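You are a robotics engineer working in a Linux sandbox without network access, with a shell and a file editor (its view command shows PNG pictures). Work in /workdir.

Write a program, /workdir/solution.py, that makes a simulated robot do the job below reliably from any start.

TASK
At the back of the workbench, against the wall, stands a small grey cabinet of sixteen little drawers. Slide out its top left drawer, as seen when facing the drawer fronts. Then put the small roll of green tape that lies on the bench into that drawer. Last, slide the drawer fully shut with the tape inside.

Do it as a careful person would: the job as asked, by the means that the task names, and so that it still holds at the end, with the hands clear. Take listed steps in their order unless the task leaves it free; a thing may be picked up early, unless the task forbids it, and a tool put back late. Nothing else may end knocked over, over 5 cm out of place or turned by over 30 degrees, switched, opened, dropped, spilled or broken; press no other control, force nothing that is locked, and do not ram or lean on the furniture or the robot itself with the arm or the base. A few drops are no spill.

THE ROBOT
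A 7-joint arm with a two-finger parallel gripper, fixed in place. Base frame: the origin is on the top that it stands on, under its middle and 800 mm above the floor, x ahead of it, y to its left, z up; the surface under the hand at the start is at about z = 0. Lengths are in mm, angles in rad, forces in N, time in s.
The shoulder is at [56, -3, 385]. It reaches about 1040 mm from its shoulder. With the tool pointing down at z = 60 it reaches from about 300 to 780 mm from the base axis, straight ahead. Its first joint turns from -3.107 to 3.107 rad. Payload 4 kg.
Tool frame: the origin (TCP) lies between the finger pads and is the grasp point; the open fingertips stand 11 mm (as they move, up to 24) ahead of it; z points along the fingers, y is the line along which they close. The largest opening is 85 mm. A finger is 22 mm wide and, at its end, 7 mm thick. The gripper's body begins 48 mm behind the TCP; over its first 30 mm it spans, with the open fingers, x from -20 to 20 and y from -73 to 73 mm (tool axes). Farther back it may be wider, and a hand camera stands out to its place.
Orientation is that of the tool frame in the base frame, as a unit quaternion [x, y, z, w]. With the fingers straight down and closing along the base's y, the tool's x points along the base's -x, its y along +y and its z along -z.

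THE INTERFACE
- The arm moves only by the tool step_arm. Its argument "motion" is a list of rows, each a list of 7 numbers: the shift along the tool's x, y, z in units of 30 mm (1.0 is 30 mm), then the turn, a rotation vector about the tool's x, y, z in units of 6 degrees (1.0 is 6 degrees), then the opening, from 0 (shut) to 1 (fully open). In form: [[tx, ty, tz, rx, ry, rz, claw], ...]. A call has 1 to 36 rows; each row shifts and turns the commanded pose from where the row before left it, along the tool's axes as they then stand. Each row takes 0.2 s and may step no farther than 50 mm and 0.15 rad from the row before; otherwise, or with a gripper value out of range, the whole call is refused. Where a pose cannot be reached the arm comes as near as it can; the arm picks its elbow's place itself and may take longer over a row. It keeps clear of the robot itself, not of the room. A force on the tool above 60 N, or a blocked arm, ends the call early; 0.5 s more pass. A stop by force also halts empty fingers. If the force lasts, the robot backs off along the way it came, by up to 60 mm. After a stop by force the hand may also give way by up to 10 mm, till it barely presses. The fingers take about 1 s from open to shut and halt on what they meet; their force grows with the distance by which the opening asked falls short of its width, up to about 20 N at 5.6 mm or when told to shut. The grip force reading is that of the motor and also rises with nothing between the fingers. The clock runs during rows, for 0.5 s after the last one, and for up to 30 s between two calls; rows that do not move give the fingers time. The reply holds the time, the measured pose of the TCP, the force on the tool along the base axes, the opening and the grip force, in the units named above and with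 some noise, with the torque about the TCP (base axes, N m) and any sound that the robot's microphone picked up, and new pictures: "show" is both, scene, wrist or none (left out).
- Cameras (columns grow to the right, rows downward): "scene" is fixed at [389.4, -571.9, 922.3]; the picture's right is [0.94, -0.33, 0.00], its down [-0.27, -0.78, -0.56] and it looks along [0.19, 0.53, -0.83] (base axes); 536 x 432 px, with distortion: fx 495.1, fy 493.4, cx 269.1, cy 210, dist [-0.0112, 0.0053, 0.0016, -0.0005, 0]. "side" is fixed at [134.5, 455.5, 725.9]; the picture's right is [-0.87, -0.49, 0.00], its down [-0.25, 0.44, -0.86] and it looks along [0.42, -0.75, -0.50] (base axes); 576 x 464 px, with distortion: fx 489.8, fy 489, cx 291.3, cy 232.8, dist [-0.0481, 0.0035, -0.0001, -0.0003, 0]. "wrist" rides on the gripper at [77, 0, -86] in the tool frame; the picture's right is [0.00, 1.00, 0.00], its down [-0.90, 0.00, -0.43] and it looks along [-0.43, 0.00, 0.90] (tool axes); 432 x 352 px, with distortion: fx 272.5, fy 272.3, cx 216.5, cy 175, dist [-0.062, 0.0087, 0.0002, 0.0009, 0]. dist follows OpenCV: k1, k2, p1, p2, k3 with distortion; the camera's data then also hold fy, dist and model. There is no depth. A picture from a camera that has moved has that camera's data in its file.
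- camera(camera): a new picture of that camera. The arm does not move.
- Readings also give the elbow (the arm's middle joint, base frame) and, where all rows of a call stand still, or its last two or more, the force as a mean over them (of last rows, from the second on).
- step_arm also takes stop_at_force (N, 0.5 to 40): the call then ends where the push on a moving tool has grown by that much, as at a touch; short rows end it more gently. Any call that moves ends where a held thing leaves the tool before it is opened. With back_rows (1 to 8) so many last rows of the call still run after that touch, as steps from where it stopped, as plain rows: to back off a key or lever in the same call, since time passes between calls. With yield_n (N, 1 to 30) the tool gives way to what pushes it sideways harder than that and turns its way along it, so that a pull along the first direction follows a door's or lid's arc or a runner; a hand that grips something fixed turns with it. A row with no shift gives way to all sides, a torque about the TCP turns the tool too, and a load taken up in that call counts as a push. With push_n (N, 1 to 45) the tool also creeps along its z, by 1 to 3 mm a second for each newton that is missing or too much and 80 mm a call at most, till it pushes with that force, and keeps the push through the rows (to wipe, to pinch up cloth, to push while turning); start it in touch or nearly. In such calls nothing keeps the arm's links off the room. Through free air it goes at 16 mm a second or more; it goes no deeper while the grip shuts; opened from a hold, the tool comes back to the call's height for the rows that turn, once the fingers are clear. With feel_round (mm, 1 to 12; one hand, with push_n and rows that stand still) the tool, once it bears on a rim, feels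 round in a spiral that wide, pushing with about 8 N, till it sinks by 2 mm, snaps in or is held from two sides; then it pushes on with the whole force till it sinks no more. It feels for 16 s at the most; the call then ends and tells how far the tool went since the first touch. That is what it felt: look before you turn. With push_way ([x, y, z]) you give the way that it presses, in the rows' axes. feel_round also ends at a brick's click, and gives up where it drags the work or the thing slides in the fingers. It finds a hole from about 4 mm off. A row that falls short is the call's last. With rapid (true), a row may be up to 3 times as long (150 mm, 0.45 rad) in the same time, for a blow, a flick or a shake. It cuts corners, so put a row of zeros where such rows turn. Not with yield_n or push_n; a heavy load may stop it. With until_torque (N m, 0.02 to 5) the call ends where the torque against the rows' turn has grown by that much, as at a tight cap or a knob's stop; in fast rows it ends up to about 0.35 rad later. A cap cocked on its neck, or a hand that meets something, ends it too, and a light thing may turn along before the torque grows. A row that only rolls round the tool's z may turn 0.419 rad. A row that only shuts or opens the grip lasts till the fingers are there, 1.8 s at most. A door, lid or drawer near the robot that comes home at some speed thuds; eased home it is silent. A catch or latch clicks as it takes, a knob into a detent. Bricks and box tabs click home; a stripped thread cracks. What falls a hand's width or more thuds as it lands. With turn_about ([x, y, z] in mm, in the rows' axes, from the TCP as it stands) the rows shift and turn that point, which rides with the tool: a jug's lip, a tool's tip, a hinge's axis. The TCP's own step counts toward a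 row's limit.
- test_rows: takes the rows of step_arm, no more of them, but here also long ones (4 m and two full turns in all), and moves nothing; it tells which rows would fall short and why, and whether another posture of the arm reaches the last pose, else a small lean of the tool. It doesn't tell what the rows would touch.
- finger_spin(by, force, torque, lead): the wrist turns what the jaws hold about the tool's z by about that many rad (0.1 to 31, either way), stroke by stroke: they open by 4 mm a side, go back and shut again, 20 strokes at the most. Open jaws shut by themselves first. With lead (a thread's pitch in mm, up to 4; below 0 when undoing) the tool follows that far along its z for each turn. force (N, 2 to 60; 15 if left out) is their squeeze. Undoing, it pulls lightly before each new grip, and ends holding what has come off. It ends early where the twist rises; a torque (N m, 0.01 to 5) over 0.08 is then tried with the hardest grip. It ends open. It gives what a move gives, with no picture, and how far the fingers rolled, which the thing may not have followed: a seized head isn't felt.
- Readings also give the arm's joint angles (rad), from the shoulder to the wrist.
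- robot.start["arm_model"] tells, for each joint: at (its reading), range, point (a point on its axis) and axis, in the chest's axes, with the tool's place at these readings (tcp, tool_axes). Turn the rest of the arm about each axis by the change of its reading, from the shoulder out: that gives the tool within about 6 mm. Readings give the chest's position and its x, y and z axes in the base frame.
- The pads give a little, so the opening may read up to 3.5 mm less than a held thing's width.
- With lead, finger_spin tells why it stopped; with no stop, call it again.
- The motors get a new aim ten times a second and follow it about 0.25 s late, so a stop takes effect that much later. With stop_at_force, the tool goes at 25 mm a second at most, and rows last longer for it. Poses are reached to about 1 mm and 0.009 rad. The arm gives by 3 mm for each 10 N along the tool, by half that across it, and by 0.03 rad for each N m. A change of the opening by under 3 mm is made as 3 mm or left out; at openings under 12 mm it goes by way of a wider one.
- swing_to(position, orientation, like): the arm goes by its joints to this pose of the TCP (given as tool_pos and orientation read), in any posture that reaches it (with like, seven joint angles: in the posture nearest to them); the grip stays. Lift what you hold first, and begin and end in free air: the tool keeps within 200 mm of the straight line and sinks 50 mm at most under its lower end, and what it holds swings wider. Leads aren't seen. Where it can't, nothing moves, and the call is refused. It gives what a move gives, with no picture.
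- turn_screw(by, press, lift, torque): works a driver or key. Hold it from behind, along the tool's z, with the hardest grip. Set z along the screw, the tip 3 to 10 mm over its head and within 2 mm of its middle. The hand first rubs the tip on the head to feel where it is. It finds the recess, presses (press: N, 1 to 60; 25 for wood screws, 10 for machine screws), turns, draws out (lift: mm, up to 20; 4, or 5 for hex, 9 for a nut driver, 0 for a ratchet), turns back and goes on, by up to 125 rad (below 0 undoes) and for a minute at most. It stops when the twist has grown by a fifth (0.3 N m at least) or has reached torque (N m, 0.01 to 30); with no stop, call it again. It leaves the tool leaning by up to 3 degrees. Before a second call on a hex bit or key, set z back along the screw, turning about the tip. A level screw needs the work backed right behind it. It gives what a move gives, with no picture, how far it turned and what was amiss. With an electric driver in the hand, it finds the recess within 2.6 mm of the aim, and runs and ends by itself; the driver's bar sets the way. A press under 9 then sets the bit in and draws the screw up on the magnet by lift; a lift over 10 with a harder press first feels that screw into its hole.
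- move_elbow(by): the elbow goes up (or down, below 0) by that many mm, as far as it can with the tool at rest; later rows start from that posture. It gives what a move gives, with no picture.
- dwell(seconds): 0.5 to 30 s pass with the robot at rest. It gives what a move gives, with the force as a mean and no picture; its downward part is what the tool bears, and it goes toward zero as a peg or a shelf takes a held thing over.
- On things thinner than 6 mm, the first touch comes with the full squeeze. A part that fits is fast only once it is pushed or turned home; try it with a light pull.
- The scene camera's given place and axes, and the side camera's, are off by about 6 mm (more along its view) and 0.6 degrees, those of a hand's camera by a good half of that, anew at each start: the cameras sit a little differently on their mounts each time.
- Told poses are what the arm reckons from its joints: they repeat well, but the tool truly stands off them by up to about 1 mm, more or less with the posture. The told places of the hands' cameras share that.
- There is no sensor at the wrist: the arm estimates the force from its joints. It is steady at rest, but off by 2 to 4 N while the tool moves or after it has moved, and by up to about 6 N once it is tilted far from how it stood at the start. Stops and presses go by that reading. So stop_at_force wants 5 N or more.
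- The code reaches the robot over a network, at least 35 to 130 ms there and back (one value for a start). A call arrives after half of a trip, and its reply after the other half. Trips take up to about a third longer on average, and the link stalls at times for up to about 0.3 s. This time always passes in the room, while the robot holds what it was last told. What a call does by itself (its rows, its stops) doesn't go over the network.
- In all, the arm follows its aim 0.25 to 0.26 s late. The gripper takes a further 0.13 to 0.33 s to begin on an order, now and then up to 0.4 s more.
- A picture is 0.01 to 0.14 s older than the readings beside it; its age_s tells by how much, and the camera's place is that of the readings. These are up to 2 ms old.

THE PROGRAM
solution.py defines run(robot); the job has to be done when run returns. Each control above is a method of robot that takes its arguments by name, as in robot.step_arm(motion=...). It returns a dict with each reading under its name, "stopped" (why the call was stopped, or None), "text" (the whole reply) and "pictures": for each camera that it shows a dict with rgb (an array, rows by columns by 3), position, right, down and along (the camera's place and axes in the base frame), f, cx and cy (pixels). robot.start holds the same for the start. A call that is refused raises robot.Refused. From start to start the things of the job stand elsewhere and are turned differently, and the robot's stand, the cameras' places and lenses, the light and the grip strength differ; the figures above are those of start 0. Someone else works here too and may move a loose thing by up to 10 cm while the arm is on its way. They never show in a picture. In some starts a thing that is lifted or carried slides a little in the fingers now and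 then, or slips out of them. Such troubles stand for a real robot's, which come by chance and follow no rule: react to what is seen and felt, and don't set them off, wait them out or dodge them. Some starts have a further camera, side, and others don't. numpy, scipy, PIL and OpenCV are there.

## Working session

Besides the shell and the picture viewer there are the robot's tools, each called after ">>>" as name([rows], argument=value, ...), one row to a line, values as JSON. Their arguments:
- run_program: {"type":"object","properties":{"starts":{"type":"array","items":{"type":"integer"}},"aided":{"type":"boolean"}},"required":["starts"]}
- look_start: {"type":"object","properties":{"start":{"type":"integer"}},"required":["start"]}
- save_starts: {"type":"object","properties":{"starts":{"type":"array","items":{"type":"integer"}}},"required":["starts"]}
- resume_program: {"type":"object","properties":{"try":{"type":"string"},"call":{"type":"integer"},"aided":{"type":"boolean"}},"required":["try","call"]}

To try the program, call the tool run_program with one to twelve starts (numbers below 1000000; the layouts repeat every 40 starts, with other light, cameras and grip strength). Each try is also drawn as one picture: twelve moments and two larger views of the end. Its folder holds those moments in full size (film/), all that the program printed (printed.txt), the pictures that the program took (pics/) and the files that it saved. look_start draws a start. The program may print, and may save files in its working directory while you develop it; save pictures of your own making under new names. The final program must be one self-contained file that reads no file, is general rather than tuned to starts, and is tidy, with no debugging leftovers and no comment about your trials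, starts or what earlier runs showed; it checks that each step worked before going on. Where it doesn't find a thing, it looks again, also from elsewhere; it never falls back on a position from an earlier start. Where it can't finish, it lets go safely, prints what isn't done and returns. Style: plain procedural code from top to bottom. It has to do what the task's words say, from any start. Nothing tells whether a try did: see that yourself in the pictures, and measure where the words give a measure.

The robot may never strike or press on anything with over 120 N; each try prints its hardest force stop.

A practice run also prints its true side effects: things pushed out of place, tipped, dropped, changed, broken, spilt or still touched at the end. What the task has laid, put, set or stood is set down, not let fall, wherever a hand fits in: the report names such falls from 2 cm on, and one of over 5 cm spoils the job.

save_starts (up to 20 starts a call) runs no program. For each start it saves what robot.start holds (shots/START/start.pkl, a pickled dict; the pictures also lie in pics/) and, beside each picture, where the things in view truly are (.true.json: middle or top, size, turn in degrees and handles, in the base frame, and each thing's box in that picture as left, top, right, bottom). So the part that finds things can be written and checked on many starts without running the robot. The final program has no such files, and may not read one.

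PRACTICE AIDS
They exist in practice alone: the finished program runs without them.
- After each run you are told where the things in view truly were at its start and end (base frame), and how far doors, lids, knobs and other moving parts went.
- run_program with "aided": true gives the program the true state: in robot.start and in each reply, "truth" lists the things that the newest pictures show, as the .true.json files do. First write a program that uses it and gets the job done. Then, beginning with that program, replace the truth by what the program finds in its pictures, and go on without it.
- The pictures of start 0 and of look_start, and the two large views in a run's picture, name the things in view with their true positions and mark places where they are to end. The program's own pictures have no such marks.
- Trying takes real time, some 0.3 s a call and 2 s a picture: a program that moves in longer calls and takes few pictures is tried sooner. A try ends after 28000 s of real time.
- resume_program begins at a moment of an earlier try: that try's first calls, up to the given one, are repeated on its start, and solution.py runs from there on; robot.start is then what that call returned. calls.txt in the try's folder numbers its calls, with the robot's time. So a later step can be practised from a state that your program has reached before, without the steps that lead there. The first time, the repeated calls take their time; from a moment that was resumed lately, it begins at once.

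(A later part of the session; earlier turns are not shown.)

View /tmp/a.png

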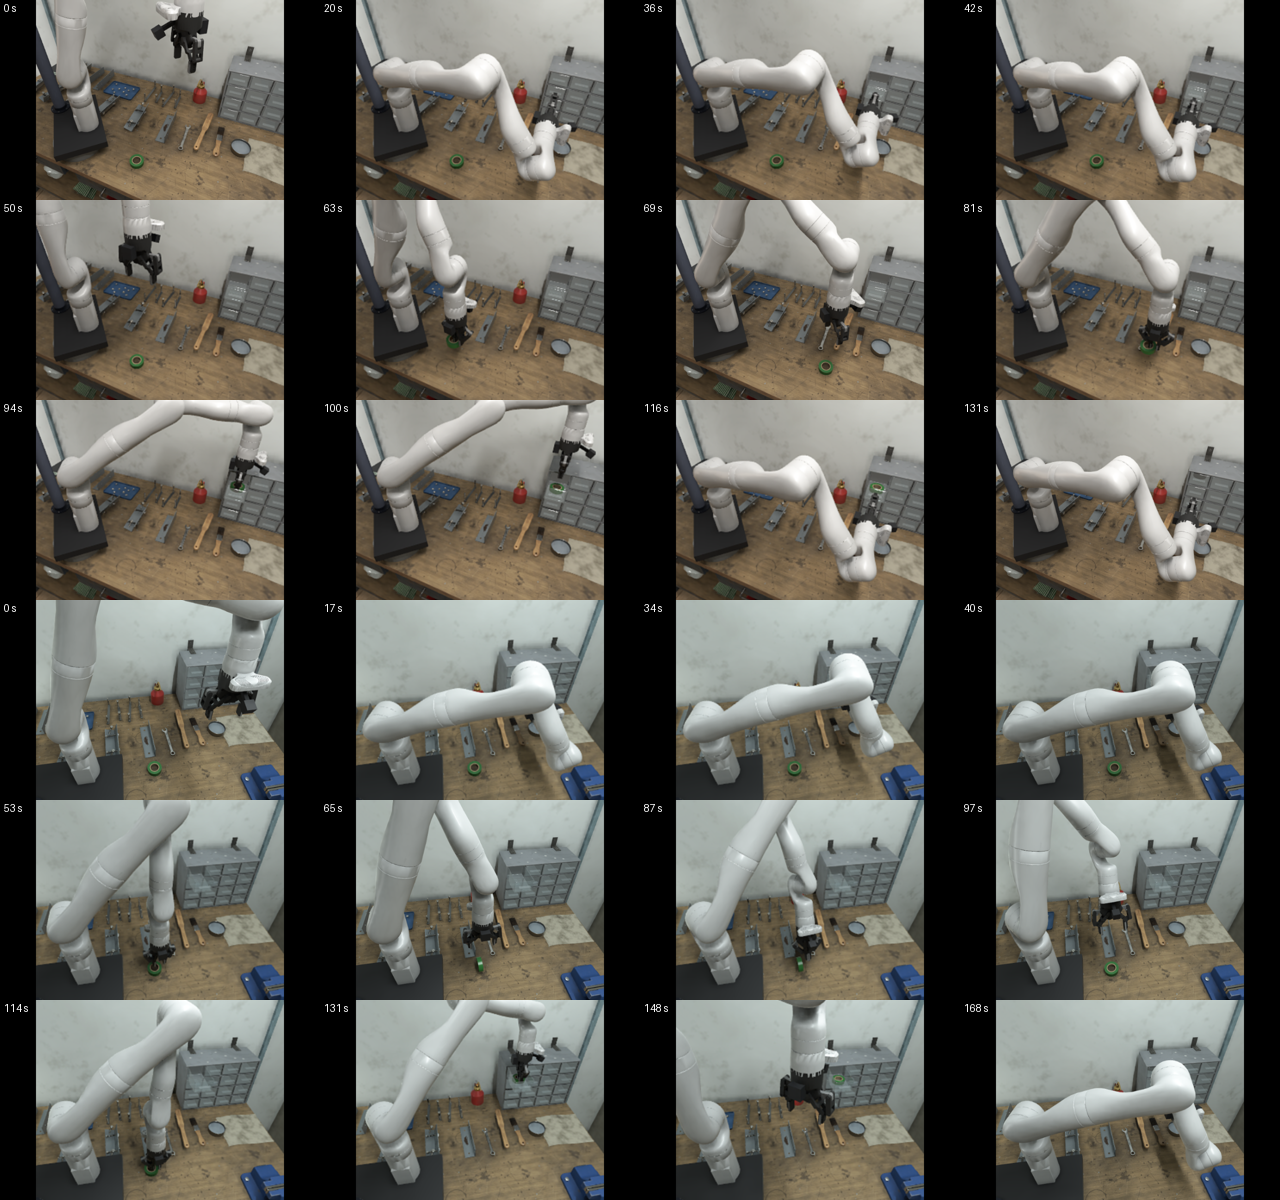

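>>> run_program(starts=[123,124,125,126,127,128,129,130,131])

```text
start 123: the program ran to its end; ended at 112 s after 48 calls; force stops 0; side effects: none; picture: runs/028_start123/film.png
truly, at the start (base frame, mm): top left small parts cabinet drawer middle [734.0, -8.0, 248.0], slid to 0.0 (shut 0.0, open 125.0); insulating tape middle [163.0, -259.0, 10.0], turned 172.0 degrees; top left small parts cabinet drawer inside top [735.0, -7.0, 231.0], turned -45.0 degrees; M8 nut middle [397.0, 164.0, 59.0], turned 41.0 degrees; M8 nut middle [374.0, 212.0, 59.0], turned 50.0 degrees; M8 nut middle [436.0, 285.0, 59.0], turned 50.0 degrees; M8 nut middle [281.0, 171.0, 57.0], turned 49.0 degrees; M8 nut middle [505.0, 258.0, 59.0], turned 41.0 degrees; two-nut short strap middle [405.0, 248.0, 32.0], turned 50.0 degrees; two-nut long strap middle [451.0, 211.0, 32.0], turned 41.0 degrees; bare short strap middle [490.0, 164.0, 32.0], turned 48.0 degrees; bare long strap middle [366.0, 295.0, 32.0], turned 45.0 degrees; empty oil can middle [601.0, 120.0, 93.0], turned 45.0 degrees; short strap of the bolted bracket middle [228.0, 114.0, 26.0], turned 49.0 degrees; M8 nut middle [186.0, 62.0, 57.0], turned 49.0 degrees; bolted bracket middle [230.0, 122.0, 32.0], turned 49.0 degrees
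truly, at the end (base frame, mm): top left small parts cabinet drawer middle [734.0, -8.0, 248.0], slid to -0.0 (shut 0.0, open 125.0); insulating tape middle [746.0, 5.0, 240.0], turned 110.0 degrees; top left small parts cabinet drawer inside top [735.0, -7.0, 231.0], turned -45.0 degrees; paint brush middle [552.0, -170.0, 8.0], turned 47.0 degrees; wire brush middle [509.0, -99.0, 20.0], turned 42.0 degrees; tin of touch-up primer middle [615.0, -248.0, 14.0], turned 45.0 degrees; second left small parts cabinet drawer middle [734.0, -8.0, 175.0], slid to 0.0 (shut 0.0, open 125.0); top second small parts cabinet drawer middle [803.0, -76.0, 248.0], slid to 0.0 (shut 0.0, open 125.0); second second small parts cabinet drawer middle [803.0, -76.0, 175.0], slid to 0.0 (shut 0.0, open 125.0); 13 mm spanner middle [410.0, -85.0, 4.0], turned 49.0 degrees; third left small parts cabinet drawer middle [734.0, -8.0, 102.0], slid to 0.0 (shut 0.0, open 125.0); third second small parts cabinet drawer middle [803.0, -76.0, 102.0], slid to 0.0 (shut 0.0, open 125.0); top third small parts cabinet drawer middle [871.0, -145.0, 248.0], slid to 0.0 (shut 0.0, open 125.0); second third small parts cabinet drawer middle [871.0, -145.0, 175.0], slid to 0.0 (shut 0.0, open 125.0); cotton rag middle [713.0, -357.0, 1.0], its own corners [[722.0, -516.0, 1.0], [867.0, -379.0, 1.0], [703.0, -207.0, 1.0], [560.0, -341.0, 2.0]], 100% lying open; bottom left small parts cabinet drawer middle [734.0, -8.0, 29.0], slid to 0.0 (shut 0.0, open 125.0)
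truly, parts that move: top left small parts cabinet drawer slides from 0 (shut) to 125 (open) mm: 0 at the start, 0 to 124.8 on the way, -0 at the end; top second small parts cabinet drawer slides from 0 (shut) to 125 (open) mm: 0 at the start, 0 to 0 on the way, 0 at the end; second left small parts cabinet drawer slides from 0 (shut) to 125 (open) mm: 0 at the start, 0 to 0 on the way, 0 at the end; second second small parts cabinet drawer slides from 0 (shut) to 125 (open) mm: 0 at the start, 0 to 0 on the way, 0 at the end; top third small parts cabinet drawer slides from 0 (shut) to 125 (open) mm: 0 at the start, 0 to 0 on the way, 0 at the end; third left small parts cabinet drawer slides from 0 (shut) to 125 (open) mm: 0 at the start, 0 to 0 on the way, 0 at the end; second third small parts cabinet drawer slides from 0 (shut) to 125 (open) mm: 0 at the start, 0 to 0 on the way, 0 at the end; third second small parts cabinet drawer slides from 0 (shut) to 125 (open) mm: 0 at the start, 0 to 0 on the way, 0 at the end
Done: the tape lies in the top left drawer, and the drawer is shut.

start 124: the program ran to its end; ended at 114 s after 51 calls; force stops 0; side effects: none; picture: runs/028_start124/film.png
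truly, at the start (base frame, mm): top left small parts cabinet drawer middle [514.0, -525.0, 248.0], slid to 0.0 (shut 0.0, open 125.0); insulating tape middle [3.0, -357.0, 10.0], turned -163.0 degrees; top left small parts cabinet drawer inside top [515.0, -525.0, 231.0], turned -90.0 degrees; M8 nut middle [396.0, -165.0, 59.0], turned -4.0 degrees; M8 nut middle [414.0, -115.0, 59.0], turned 5.0 degrees; M8 nut middle [540.0, -175.0, 59.0], turned -4.0 degrees; M8 nut middle [510.0, -107.0, 59.0], turned 5.0 degrees; M8 nut middle [319.0, -77.0, 57.0], turned 4.0 degrees; bare short strap middle [462.0, -230.0, 32.0], turned 3.0 degrees; two-nut long strap middle [468.0, -170.0, 32.0], turned -4.0 degrees; two-nut short strap middle [462.0, -111.0, 32.0], turned 5.0 degrees; empty oil can middle [510.0, -340.0, 93.0], turned 0.0 degrees; second left small parts cabinet drawer middle [514.0, -525.0, 175.0], slid to 0.0 (shut 0.0, open 125.0); bare long strap middle [468.0, -50.0, 32.0], turned 0.0 degrees; M8 nut middle [287.0, -50.0, 26.0], turned 4.0 degrees; scuffed angle middle [249.0, -245.0, 25.0], turned 3.0 degrees
truly, at the end (base frame, mm): top left small parts cabinet drawer middle [514.0, -525.0, 248.0], slid to -0.0 (shut 0.0, open 125.0); insulating tape middle [526.0, -524.0, 240.0], turned 115.0 degrees; top left small parts cabinet drawer inside top [515.0, -525.0, 231.0], turned -90.0 degrees; paint brush middle [270.0, -510.0, 8.0], turned 2.0 degrees; wire brush middle [290.0, -430.0, 20.0], turned -3.0 degrees; tin of touch-up primer middle [260.0, -610.0, 14.0], turned 0.0 degrees; second left small parts cabinet drawer middle [514.0, -525.0, 175.0], slid to 0.0 (shut 0.0, open 125.0); top second small parts cabinet drawer middle [514.0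, -622.0, 248.0], slid to 0.0 (shut 0.0, open 125.0); second second small parts cabinet drawer middle [514.0, -622.0, 175.0], slid to 0.0 (shut 0.0, open 125.0); 13 mm spanner middle [230.0, -350.0, 4.0], turned 4.0 degrees; third left small parts cabinet drawer middle [514.0, -525.0, 102.0], slid to 0.0 (shut 0.0, open 125.0); third second small parts cabinet drawer middle [514.0, -622.0, 102.0], slid to 0.0 (shut 0.0, open 125.0); top third small parts cabinet drawer middle [514.0, -719.0, 248.0], slid to 0.0 (shut 0.0, open 125.0); second third small parts cabinet drawer middle [514.0, -719.0, 175.0], slid to 0.0 (shut 0.0, open 125.0); cotton rag middle [252.0, -756.0, 1.0], its own corners [[146.0, -875.0, 1.0], [345.0, -881.0, 1.0], [352.0, -643.0, 1.0], [155.0, -637.0, 2.0]], 100% lying open; bottom left small parts cabinet drawer middle [514.0, -525.0, 29.0], slid to 0.0 (shut 0.0, open 125.0)
truly, parts that move: top left small parts cabinet drawer slides from 0 (shut) to 125 (open) mm: 0 at the start, 0 to 124.8 on the way, -0 at the end; second left small parts cabinet drawer slides from 0 (shut) to 125 (open) mm: 0 at the start, 0 to 0 on the way, 0 at the end; top second small parts cabinet drawer slides from 0 (shut) to 125 (open) mm: 0 at the start, 0 to 0 on the way, 0 at the end; second second small parts cabinet drawer slides from 0 (shut) to 125 (open) mm: 0 at the start, 0 to 0 on the way, 0 at the end; top third small parts cabinet drawer slides from 0 (shut) to 125 (open) mm: 0 at the start, 0 to 0 on the way, 0 at the end; third left small parts cabinet drawer slides from 0 (shut) to 125 (open) mm: 0 at the start, 0 to 0 on the way, 0 at the end; second third small parts cabinet drawer slides from 0 (shut) to 125 (open) mm: 0 at the start, 0 to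 0 on the way, 0 at the end; third second small parts cabinet drawer slides from 0 (shut) to 125 (open) mm: 0 at the start, 0 to 0 on the way, 0 at the end
Done: the tape lies in the top left drawer, and the drawer is shut.

start 125: the program ran to its end; ended at 103 s after 47 calls; force stops 0; side effects: none; picture: runs/028_start125/film.png
truly, at the start (base frame, mm): top left small parts cabinet drawer middle [805.0, -78.0, 248.0], slid to 0.0 (shut 0.0, open 125.0); insulating tape middle [154.0, -229.0, 10.0], turned 82.0 degrees; top left small parts cabinet drawer inside top [806.0, -77.0, 231.0], turned -45.0 degrees
truly, at the end (base frame, mm): top left small parts cabinet drawer middle [805.0, -78.0, 248.0], slid to -0.0 (shut 0.0, open 125.0); insulating tape middle [814.0, -67.0, 240.0], turned 12.0 degrees; top left small parts cabinet drawer inside top [806.0, -77.0, 231.0], turned -45.0 degrees; paint brush middle [622.0, -241.0, 8.0], turned 47.0 degrees; wire brush middle [580.0, -170.0, 20.0], turned 42.0 degrees; tin of touch-up primer middle [686.0, -318.0, 14.0], turned 45.0 degrees; second left small parts cabinet drawer middle [805.0, -78.0, 175.0], slid to 0.0 (shut 0.0, open 125.0); top second small parts cabinet drawer middle [874.0, -147.0, 248.0], slid to 0.0 (shut 0.0, open 125.0); second second small parts cabinet drawer middle [874.0, -147.0, 175.0], slid to 0.0 (shut 0.0, open 125.0); 13 mm spanner middle [481.0, -155.0, 4.0], turned 49.0 degrees; third left small parts cabinet drawer middle [805.0, -78.0, 102.0], slid to 0.0 (shut 0.0, open 125.0); third second small parts cabinet drawer middle [874.0, -147.0, 102.0], slid to 0.0 (shut 0.0, open 125.0); top third small parts cabinet drawer middle [942.0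, -216.0, 248.0], slid to 0.0 (shut 0.0, open 125.0); second third small parts cabinet drawer middle [942.0, -216.0, 175.0], slid to 0.0 (shut 0.0, open 125.0); cotton rag middle [783.0, -427.0, 1.0], its own corners [[793.0, -586.0, 1.0], [938.0, -450.0, 1.0], [774.0, -277.0, 1.0], [630.0, -411.0, 2.0]], 100% lying open; bottom left small parts cabinet drawer middle [805.0, -78.0, 29.0], slid to 0.0 (shut 0.0, open 125.0)
truly, parts that move: top left small parts cabinet drawer slides from 0 (shut) to 125 (open) mm: 0 at the start, 0 to 124.8 on the way, -0 at the end; top second small parts cabinet drawer slides from 0 (shut) to 125 (open) mm: 0 at the start, 0 to 0 on the way, 0 at the end; second left small parts cabinet drawer slides from 0 (shut) to 125 (open) mm: 0 at the start, 0 to 0 on the way, 0 at the end; second second small parts cabinet drawer slides from 0 (shut) to 125 (open) mm: 0 at the start, 0 to 0 on the way, 0 at the end; top third small parts cabinet drawer slides from 0 (shut) to 125 (open) mm: 0 at the start, 0 to 0 on the way, 0 at the end; second third small parts cabinet drawer slides from 0 (shut) to 125 (open) mm: 0 at the start, 0 to 0 on the way, 0 at the end; third left small parts cabinet drawer slides from 0 (shut) to 125 (open) mm: 0 at the start, 0 to 0 on the way, 0 at the end; third second small parts cabinet drawer slides from 0 (shut) to 125 (open) mm: 0 at the start, 0 to 0 on the way, 0 at the end
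Done: the tape lies in the top left drawer, and the drawer is shut.

start 126: the program ran to its end; ended at 135 s after 55 calls; force stops 0; side effects: none; picture: runs/028_start126/film.png
truly, at the start (base frame, mm): top left small parts cabinet drawer middle [224.0, 514.0, 248.0], slid to 0.0 (shut 0.0, open 125.0); insulating tape middle [-169.0, -74.0, 10.0], turned 47.0 degrees; top left small parts cabinet drawer inside top [224.0, 516.0, 231.0], turned 0.0 degrees; top right small parts cabinet drawer middle [515.0, 514.0, 248.0], slid to 0.0 (shut 0.0, open 125.0); top third small parts cabinet drawer middle [418.0, 514.0, 248.0], slid to 0.0 (shut 0.0, open 125.0); cotton rag middle [456.0, 252.0, 1.0], its own corners [[575.0, 146.0, 1.0], [581.0, 345.0, 1.0], [343.0, 352.0, 1.0], [337.0, 155.0, 2.0]], 100% lying open; second right small parts cabinet drawer middle [515.0, 514.0, 175.0], slid to 0.0 (shut 0.0, open 125.0); second third small parts cabinet drawer middle [418.0, 514.0, 175.0], slid to 0.0 (shut 0.0, open 125.0); top second small parts cabinet drawer middle [321.0, 514.0, 248.0], slid to 0.0 (shut 0.0, open 125.0); vice jaw middle [400.0, -115.0, 70.0], slid to -0.0 (shut 0.0, open 80.0)
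truly, at the end (base frame, mm): top left small parts cabinet drawer middle [224.0, 514.0, 248.0], slid to -0.0 (shut 0.0, open 125.0); insulating tape middle [224.0, 527.0, 240.0], turned 120.0 degrees; top left small parts cabinet drawer inside top [224.0, 516.0, 231.0], turned 0.0 degrees; paint brush middle [210.0, 270.0, 8.0], turned 92.0 degrees; tin of touch-up primer middle [310.0, 260.0, 14.0], turned 90.0 degrees; wire brush middle [130.0, 290.0, 20.0], turned 87.0 degrees; second left small parts cabinet drawer middle [224.0, 514.0, 175.0], slid to 0.0 (shut 0.0, open 125.0); top second small parts cabinet drawer middle [321.0, 514.0, 248.0], slid to 0.0 (shut 0.0, open 125.0); second second small parts cabinet drawer middle [321.0, 514.0, 175.0], slid to 0.0 (shut 0.0, open 125.0); third left small parts cabinet drawer middle [224.0, 514.0, 102.0], slid to 0.0 (shut 0.0, open 125.0); 13 mm spanner middle [50.0, 230.0, 4.0], turned 94.0 degrees; third second small parts cabinet drawer middle [321.0, 514.0, 102.0], slid to 0.0 (shut 0.0, open 125.0); top third small parts cabinet drawer middle [418.0, 514.0, 248.0], slid to 0.0 (shut 0.0, open 125.0); second third small parts cabinet drawer middle [418.0, 514.0, 175.0], slid to 0.0 (shut 0.0, open 125.0); cotton rag middle [456.0, 252.0, 1.0], its own corners [[575.0, 146.0, 1.0], [581.0, 345.0, 1.0], [343.0, 352.0, 1.0], [337.0, 155.0, 2.0]], 100% lying open; bottom left small parts cabinet drawer middle [224.0, 514.0, 29.0], slid to 0.0 (shut 0.0, open 125.0)
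truly, parts that move: top left small parts cabinet drawer slides from 0 (shut) to 125 (open) mm: 0 at the start, 0 to 124.8 on the way, -0 at the end; top right small parts cabinet drawer slides from 0 (shut) to 125 (open) mm: 0 at the start, 0 to 0 on the way, 0 at the end; top third small parts cabinet drawer slides from 0 (shut) to 125 (open) mm: 0 at the start, 0 to 0 on the way, 0 at the end; second right small parts cabinet drawer slides from 0 (shut) to 125 (open) mm: 0 at the start, 0 to 0 on the way, 0 at the end; second third small parts cabinet drawer slides from 0 (shut) to 125 (open) mm: 0 at the start, 0 to 0 on the way, 0 at the end; top second small parts cabinet drawer slides from 0 (shut) to 125 (open) mm: 0 at the start, 0 to 0 on the way, 0 at the end; vice jaw slides from 0 (shut) to 80 (open) mm: -0 at the start, -0 to -0 on the way, -0 at the end; second second small parts cabinet drawer slides from 0 (shut) to 125 (open) mm: 0 at the start, 0 to 0 on the way, 0 at the end
Done: the tape lies in the top left drawer, and the drawer is shut.

start 127: the program ran to its end; ended at 115 s after 54 calls; force stops 0; side effects: none; picture: runs/028_start127/film.png
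truly, at the start (base frame, mm): top left small parts cabinet drawer middle [734.0, -8.0, 248.0], slid to 0.0 (shut 0.0, open 125.0); insulating tape middle [182.0, -218.0, 10.0], turned 110.0 degrees; top second small parts cabinet drawer middle [803.0, -76.0, 248.0], slid to 0.0 (shut 0.0, open 125.0); second left small parts cabinet drawer middle [734.0, -8.0, 175.0], slid to 0.0 (shut 0.0, open 125.0); second second small parts cabinet drawer middle [803.0, -76.0, 175.0], slid to 0.0 (shut 0.0, open 125.0); wire brush middle [509.0, -99.0, 20.0], turned 42.0 degrees; top third small parts cabinet drawer middle [871.0, -145.0, 248.0], slid to 0.0 (shut 0.0, open 125.0)
truly, at the end (base frame, mm): top left small parts cabinet drawer middle [734.0, -8.0, 248.0], slid to -0.0 (shut 0.0, open 125.0); insulating tape middle [739.0, -1.0, 240.0], turned 54.0 degrees; paint brush middle [552.0, -170.0, 8.0], turned 47.0 degrees; wire brush middle [509.0, -99.0, 20.0], turned 42.0 degrees; tin of touch-up primer middle [615.0, -247.0, 14.0], turned 45.0 degrees; second left small parts cabinet drawer middle [734.0, -8.0, 175.0], slid to 0.0 (shut 0.0, open 125.0); top second small parts cabinet drawer middle [803.0, -76.0, 248.0], slid to 0.0 (shut 0.0, open 125.0); second second small parts cabinet drawer middle [803.0, -76.0, 175.0], slid to 0.0 (shut 0.0, open 125.0); 13 mm spanner middle [410.0, -85.0, 4.0], turned 49.0 degrees; third left small parts cabinet drawer middle [734.0, -8.0, 102.0], slid to 0.0 (shut 0.0, open 125.0); third second small parts cabinet drawer middle [803.0, -76.0, 102.0], slid to 0.0 (shut 0.0, open 125.0); top third small parts cabinet drawer middle [871.0, -145.0, 248.0], slid to 0.0 (shut 0.0, open 125.0); second third small parts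 cabinet drawer middle [871.0, -145.0, 175.0], slid to 0.0 (shut 0.0, open 125.0); cotton rag middle [713.0, -357.0, 1.0], its own corners [[722.0, -515.0, 1.0], [867.0, -379.0, 1.0], [704.0, -206.0, 1.0], [560.0, -341.0, 2.0]], 100% lying open; bottom left small parts cabinet drawer middle [734.0, -8.0, 29.0], slid to 0.0 (shut 0.0, open 125.0); scuffed angle middle [349.0, 3.0, 25.0], turned 48.0 degrees
truly, parts that move: top left small parts cabinet drawer slides from 0 (shut) to 125 (open) mm: 0 at the start, 0 to 124.8 on the way, -0 at the end; top second small parts cabinet drawer slides from 0 (shut) to 125 (open) mm: 0 at the start, 0 to 0 on the way, 0 at the end; second left small parts cabinet drawer slides from 0 (shut) to 125 (open) mm: 0 at the start, 0 to 0 on the way, 0 at the end; second second small parts cabinet drawer slides from 0 (shut) to 125 (open) mm: 0 at the start, 0 to 0 on the way, 0 at the end; top third small parts cabinet drawer slides from 0 (shut) to 125 (open) mm: 0 at the start, 0 to 0 on the way, 0 at the end; second third small parts cabinet drawer slides from 0 (shut) to 125 (open) mm: 0 at the start, 0 to 0 on the way, 0 at the end; third left small parts cabinet drawer slides from 0 (shut) to 125 (open) mm: 0 at the start, 0 to 0 on the way, 0 at the end; third second small parts cabinet drawer slides from 0 (shut) to 125 (open) mm: 0 at the start, 0 to 0 on the way, 0 at the end
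Done: the tape lies in the top left drawer, and the drawer is shut.

start 128: the program ran to its end; ended at 114 s after 51 calls; force stops 0; side effects: none; picture: runs/028_start128/film.png
truly, at the start (base frame, mm): top left small parts cabinet drawer middle [514.0, -625.0, 248.0], slid to 0.0 (shut 0.0, open 125.0); insulating tape middle [3.0, -267.0, 10.0], turned -49.0 degrees; M8 nut middle [414.0, -215.0, 59.0], turned 5.0 degrees; M8 nut middle [396.0, -265.0, 59.0], turned -4.0 degrees; M8 nut middle [510.0, -207.0, 59.0], turned 5.0 degrees; M8 nut middle [319.0, -177.0, 57.0], turned 4.0 degrees; M8 nut middle [540.0, -275.0, 59.0], turned -4.0 degrees; two-nut short strap middle [462.0, -211.0, 32.0], turned 5.0 degrees; bare long strap middle [468.0, -150.0, 32.0], turned 0.0 degrees; two-nut long strap middle [468.0, -270.0, 32.0], turned -4.0 degrees; M8 nut middle [287.0, -150.0, 26.0], turned 4.0 degrees; bare short strap middle [462.0, -330.0, 32.0], turned 3.0 degrees; short strap of the bolted bracket middle [241.0, -181.0, 26.0], turned 4.0 degrees; M8 nut middle [176.0, -187.0, 57.0], turned 4.0 degrees; bolted bracket middle [249.0, -176.0, 32.0], turned 4.0 degrees; long strap of the bolted bracket middle [247.0, -173.0, 32.0], turned 4.0 degrees
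truly, at the end (base frame, mm): top left small parts cabinet drawer middle [514.0, -625.0, 248.0], slid to -0.0 (shut 0.0, open 125.0); insulating tape middle [524.0, -623.0, 240.0], turned -131.0 degrees; top left small parts cabinet drawer inside top [516.0, -625.0, 231.0], turned -90.0 degrees; paint brush middle [270.0, -610.0, 8.0], turned 2.0 degrees; wire brush middle [290.0, -530.0, 20.0], turned -3.0 degrees; tin of touch-up primer middle [260.0, -710.0, 14.0], turned 0.0 degrees; second left small parts cabinet drawer middle [514.0, -625.0, 175.0], slid to 0.0 (shut 0.0, open 125.0); top second small parts cabinet drawer middle [514.0, -722.0, 248.0], slid to 0.0 (shut 0.0, open 125.0); second second small parts cabinet drawer middle [514.0, -722.0, 175.0], slid to 0.0 (shut 0.0, open 125.0); 13 mm spanner middle [230.0, -450.0, 4.0], turned 4.0 degrees; third left small parts cabinet drawer middle [514.0, -625.0, 102.0], slid to 0.0 (shut 0.0, open 125.0); third second small parts cabinet drawer middle [514.0, -722.0, 102.0], slid to 0.0 (shut 0.0, open 125.0); top third small parts cabinet drawer middle [514.0, -819.0, 248.0], slid to 0.0 (shut 0.0, open 125.0); second third small parts cabinet drawer middle [514.0, -819.0, 175.0], slid to 0.0 (shut 0.0, open 125.0); cotton rag middle [252.0, -856.0, 1.0], its own corners [[146.0, -975.0, 1.0], [345.0, -981.0, 1.0], [352.0, -743.0, 1.0], [155.0, -737.0, 2.0]], 100% lying open; bottom left small parts cabinet drawer middle [514.0, -625.0, 29.0], slid to 0.0 (shut 0.0, open 125.0)
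truly, parts that move: top left small parts cabinet drawer slides from 0 (shut) to 125 (open) mm: 0 at the start, 0 to 124.8 on the way, -0 at the end; top second small parts cabinet drawer slides from 0 (shut) to 125 (open) mm: 0 at the start, 0 to 0 on the way, 0 at the end; second left small parts cabinet drawer slides from 0 (shut) to 125 (open) mm: 0 at the start, 0 to 0 on the way, 0 at the end; second second small parts cabinet drawer slides from 0 (shut) to 125 (open) mm: 0 at the start, 0 to 0 on the way, 0 at the end; top third small parts cabinet drawer slides from 0 (shut) to 125 (open) mm: 0 at the start, 0 to 0 on the way, 0 at the end; second third small parts cabinet drawer slides from 0 (shut) to 125 (open) mm: 0 at the start, 0 to 0 on the way, 0 at the end; third left small parts cabinet drawer slides from 0 (shut) to 125 (open) mm: 0 at the start, 0 to 0 on the way, 0 at the end; third second small parts cabinet drawer slides from 0 (shut) to 125 (open) mm: 0 at the start, 0 to 0 on the way, 0 at the end
Done: the tape lies in the top left drawer, and the drawer is shut.

start 129: the program ran to its end; ended at 123 s after 50 calls; force stops 0; side effects: none; picture: runs/028_start129/film.png
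truly, at the start (base frame, mm): top left small parts cabinet drawer middle [78.0, 805.0, 248.0], slid to 0.0 (shut 0.0, open 125.0); insulating tape middle [277.0, 255.0, 10.0], turned 7.0 degrees; top left small parts cabinet drawer inside top [77.0, 806.0, 231.0], turned 45.0 degrees
truly, at the end (base frame, mm): top left small parts cabinet drawer middle [78.0, 805.0, 248.0], slid to -0.0 (shut 0.0, open 125.0); insulating tape middle [69.0, 811.0, 240.0], turned -91.0 degrees; top left small parts cabinet drawer inside top [77.0, 806.0, 231.0], turned 45.0 degrees; paint brush middle [240.0, 622.0, 8.0], turned 137.0 degrees; wire brush middle [170.0, 580.0, 20.0], turned 132.0 degrees; tin of touch-up primer middle [318.0, 686.0, 14.0], turned 135.0 degrees; second left small parts cabinet drawer middle [78.0, 805.0, 175.0], slid to 0.0 (shut 0.0, open 125.0); top second small parts cabinet drawer middle [147.0, 874.0, 248.0], slid to 0.0 (shut 0.0, open 125.0); second second small parts cabinet drawer middle [147.0, 874.0, 175.0], slid to 0.0 (shut 0.0, open 125.0); 13 mm spanner middle [155.0, 481.0, 4.0], turned 139.0 degrees; third left small parts cabinet drawer middle [78.0, 805.0, 102.0], slid to 0.0 (shut 0.0, open 125.0); third second small parts cabinet drawer middle [147.0, 874.0, 102.0], slid to 0.0 (shut 0.0, open 125.0); top third small parts cabinet drawer middle [215.0, 942.0, 248.0], slid to 0.0 (shut 0.0, open 125.0); second third small parts cabinet drawer middle [215.0, 942.0, 175.0], slid to 0.0 (shut 0.0, open 125.0); cotton rag middle [427.0, 783.0, 1.0], its own corners [[586.0, 793.0, 1.0], [450.0, 938.0, 1.0], [277.0, 774.0, 1.0], [411.0, 631.0, 2.0]], 100% lying open; bottom left small parts cabinet drawer middle [78.0, 805.0,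 29.0], slid to 0.0 (shut 0.0, open 125.0)
truly, parts that move: top left small parts cabinet drawer slides from 0 (shut) to 125 (open) mm: 0 at the start, 0 to 124.8 on the way, -0 at the end; top second small parts cabinet drawer slides from 0 (shut) to 125 (open) mm: 0 at the start, 0 to 0 on the way, 0 at the end; second left small parts cabinet drawer slides from 0 (shut) to 125 (open) mm: 0 at the start, 0 to 0 on the way, 0 at the end; second second small parts cabinet drawer slides from 0 (shut) to 125 (open) mm: 0 at the start, 0 to 0 on the way, 0 at the end; top third small parts cabinet drawer slides from 0 (shut) to 125 (open) mm: 0 at the start, 0 to 0 on the way, 0 at the end; third left small parts cabinet drawer slides from 0 (shut) to 125 (open) mm: 0 at the start, 0 to 0 on the way, 0 at the end; second third small parts cabinet drawer slides from 0 (shut) to 125 (open) mm: 0 at the start, 0 to 0 on the way, 0 at the end; third second small parts cabinet drawer slides from 0 (shut) to 125 (open) mm: 0 at the start, 0 to 0 on the way, 0 at the end
Done: the tape lies in the top left drawer, and the drawer is shut.

start 130: the program ran to its end; ended at 107 s after 51 calls; force stops 0; side effects: none; picture: runs/028_start130/film.png
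truly, at the start (base frame, mm): top left small parts cabinet drawer middle [770.0, -43.0, 248.0], slid to 0.0 (shut 0.0, open 125.0); insulating tape middle [349.0, -253.0, 10.0], turned -133.0 degrees; vice jaw middle [449.0, -612.0, 70.0], slid to -0.0 (shut 0.0, open 80.0)
truly, at the end (base frame, mm): top left small parts cabinet drawer middle [770.0, -43.0, 248.0], slid to -0.0 (shut 0.0, open 125.0); insulating tape middle [776.0, -36.0, 240.0], turned 130.0 degrees; paint brush middle [587.0, -205.0, 8.0], turned 47.0 degrees; wire brush middle [544.0, -134.0, 20.0], turned 42.0 degrees; tin of touch-up primer middle [651.0, -283.0, 14.0], turned 45.0 degrees; second left small parts cabinet drawer middle [770.0, -43.0, 175.0], slid to 0.0 (shut 0.0, open 125.0); top second small parts cabinet drawer middle [838.0, -111.0, 248.0], slid to 0.0 (shut 0.0, open 125.0); second second small parts cabinet drawer middle [838.0, -111.0, 175.0], slid to 0.0 (shut 0.0, open 125.0); third left small parts cabinet drawer middle [770.0, -43.0, 102.0], slid to 0.0 (shut 0.0, open 125.0); 13 mm spanner middle [445.0, -120.0, 4.0], turned 49.0 degrees; third second small parts cabinet drawer middle [838.0, -111.0, 102.0], slid to 0.0 (shut 0.0, open 125.0); top third small parts cabinet drawer middle [907.0, -180.0, 248.0], slid to 0.0 (shut 0.0, open 125.0); second third small parts cabinet drawer middle [907.0, -180.0, 175.0], slid to 0.0 (shut 0.0, open 125.0); cotton rag middle [748.0, -392.0, 1.0], its own corners [[758.0, -551.0, 1.0], [903.0, -414.0, 1.0], [739.0, -242.0, 1.0], [595.0, -376.0, 2.0]], 100% lying open; bottom left small parts cabinet drawer middle [770.0, -43.0, 29.0], slid to 0.0 (shut 0.0, open 125.0); scuffed angle middle [384.0, -33.0, 25.0],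 turned 48.0 degrees
truly, parts that move: top left small parts cabinet drawer slides from 0 (shut) to 125 (open) mm: 0 at the start, 0 to 124.8 on the way, -0 at the end; vice jaw slides from 0 (shut) to 80 (open) mm: -0 at the start, -0 to -0 on the way, -0 at the end; top second small parts cabinet drawer slides from 0 (shut) to 125 (open) mm: 0 at the start, 0 to 0 on the way, 0 at the end; second left small parts cabinet drawer slides from 0 (shut) to 125 (open) mm: 0 at the start, 0 to 0 on the way, 0 at the end; second second small parts cabinet drawer slides from 0 (shut) to 125 (open) mm: 0 at the start, 0 to 0 on the way, 0 at the end; top third small parts cabinet drawer slides from 0 (shut) to 125 (open) mm: 0 at the start, 0 to 0 on the way, 0 at the end; third left small parts cabinet drawer slides from 0 (shut) to 125 (open) mm: 0 at the start, 0 to 0 on the way, 0 at the end; second third small parts cabinet drawer slides from 0 (shut) to 125 (open) mm: 0 at the start, 0 to 0 on the way, 0 at the end
Done: the tape lies in the top left drawer, and the drawer is shut.

start 131: the program ran to its end; ended at 235 s after 121 calls; force stops 0; side effects: none; picture: runs/028_start131/film.png
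truly, at the start (base frame, mm): top left small parts cabinet drawer middle [946.0, -220.0, 248.0], slid to 0.0 (shut 0.0, open 125.0); insulating tape middle [286.0, -262.0, 10.0], turned 21.0 degrees; top left small parts cabinet drawer inside top [948.0, -218.0, 231.0], turned -45.0 degrees; short strap of the nutless bracket middle [299.0, 45.0, 26.0], turned 39.0 degrees; long strap of the nutless bracket middle [298.0, 55.0, 32.0], turned 39.0 degrees; nutless bracket middle [302.0, 54.0, 32.0], turned 39.0 degrees; short strap of the three-nut bracket middle [150.0, 190.0, 26.0], turned 53.0 degrees; three-nut bracket middle [151.0, 199.0, 32.0], turned 53.0 degrees; long strap of the three-nut bracket middle [147.0, 200.0, 32.0], turned 53.0 degrees; M8 nut middle [157.0, 245.0, 26.0], turned 53.0 degrees; long strap of the bolted bracket middle [438.0, -89.0, 32.0], turned 49.0 degrees; short strap of the bolted bracket middle [440.0, -99.0, 26.0], turned 49.0 degrees; bolted bracket middle [442.0, -90.0, 32.0], turned 49.0 degrees
truly, at the end (base frame, mm): top left small parts cabinet drawer middle [946.0, -220.0, 248.0], slid to -0.0 (shut 0.0, open 125.0); insulating tape middle [955.0, -217.0, 240.0], turned 108.0 degrees; top left small parts cabinet drawer inside top [948.0, -218.0, 231.0], turned -45.0 degrees; paint brush middle [764.0, -382.0, 8.0], turned 47.0 degrees; wire brush middle [721.0, -311.0, 20.0], turned 42.0 degrees; tin of touch-up primer middle [827.0, -460.0, 14.0], turned 45.0 degrees; second left small parts cabinet drawer middle [946.0, -220.0, 175.0], slid to 0.0 (shut 0.0, open 125.0); top second small parts cabinet drawer middle [1015.0, -288.0, 248.0], slid to 0.0 (shut 0.0, open 125.0); second second small parts cabinet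 drawer middle [1015.0, -288.0, 175.0], slid to 0.0 (shut 0.0, open 125.0); 13 mm spanner middle [622.0, -297.0, 4.0], turned 49.0 degrees; third left small parts cabinet drawer middle [946.0, -220.0, 102.0], slid to 0.0 (shut 0.0, open 125.0); third second small parts cabinet drawer middle [1015.0, -288.0, 102.0], slid to 0.0 (shut 0.0, open 125.0); top third small parts cabinet drawer middle [1084.0, -357.0, 248.0], slid to 0.0 (shut 0.0, open 125.0); second third small parts cabinet drawer middle [1084.0, -357.0, 175.0], slid to 0.0 (shut 0.0, open 125.0); cotton rag middle [925.0, -569.0, 1.0], its own corners [[934.0, -728.0, 1.0], [1079.0, -591.0, 1.0], [916.0, -419.0, 1.0], [772.0, -553.0, 2.0]], 100% lying open; bottom left small parts cabinet drawer middle [946.0, -220.0, 29.0], slid to 0.0 (shut 0.0, open 125.0)
truly, parts that move: top left small parts cabinet drawer slides from 0 (shut) to 125 (open) mm: 0 at the start, 0 to 124.8 on the way, -0 at the end; second left small parts cabinet drawer slides from 0 (shut) to 125 (open) mm: 0 at the start, 0 to 0 on the way, 0 at the end; top second small parts cabinet drawer slides from 0 (shut) to 125 (open) mm: 0 at the start, 0 to 0 on the way, 0 at the end; second second small parts cabinet drawer slides from 0 (shut) to 125 (open) mm: 0 at the start, 0 to 0 on the way, 0 at the end; third left small parts cabinet drawer slides from 0 (shut) to 125 (open) mm: 0 at the start, 0 to 0 on the way, 0 at the end; top third small parts cabinet drawer slides from 0 (shut) to 125 (open) mm: 0 at the start, 0 to 0 on the way, 0 at the end; third second small parts cabinet drawer slides from 0 (shut) to 125 (open) mm: 0 at the start, 0 to 0 on the way, 0 at the end; second third small parts cabinet drawer slides from 0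 (shut) to 125 (open) mm: 0 at the start, 0 to 0 on the way, 0 at the end
Done: the tape lies in the top left drawer, and the drawer is shut.
```

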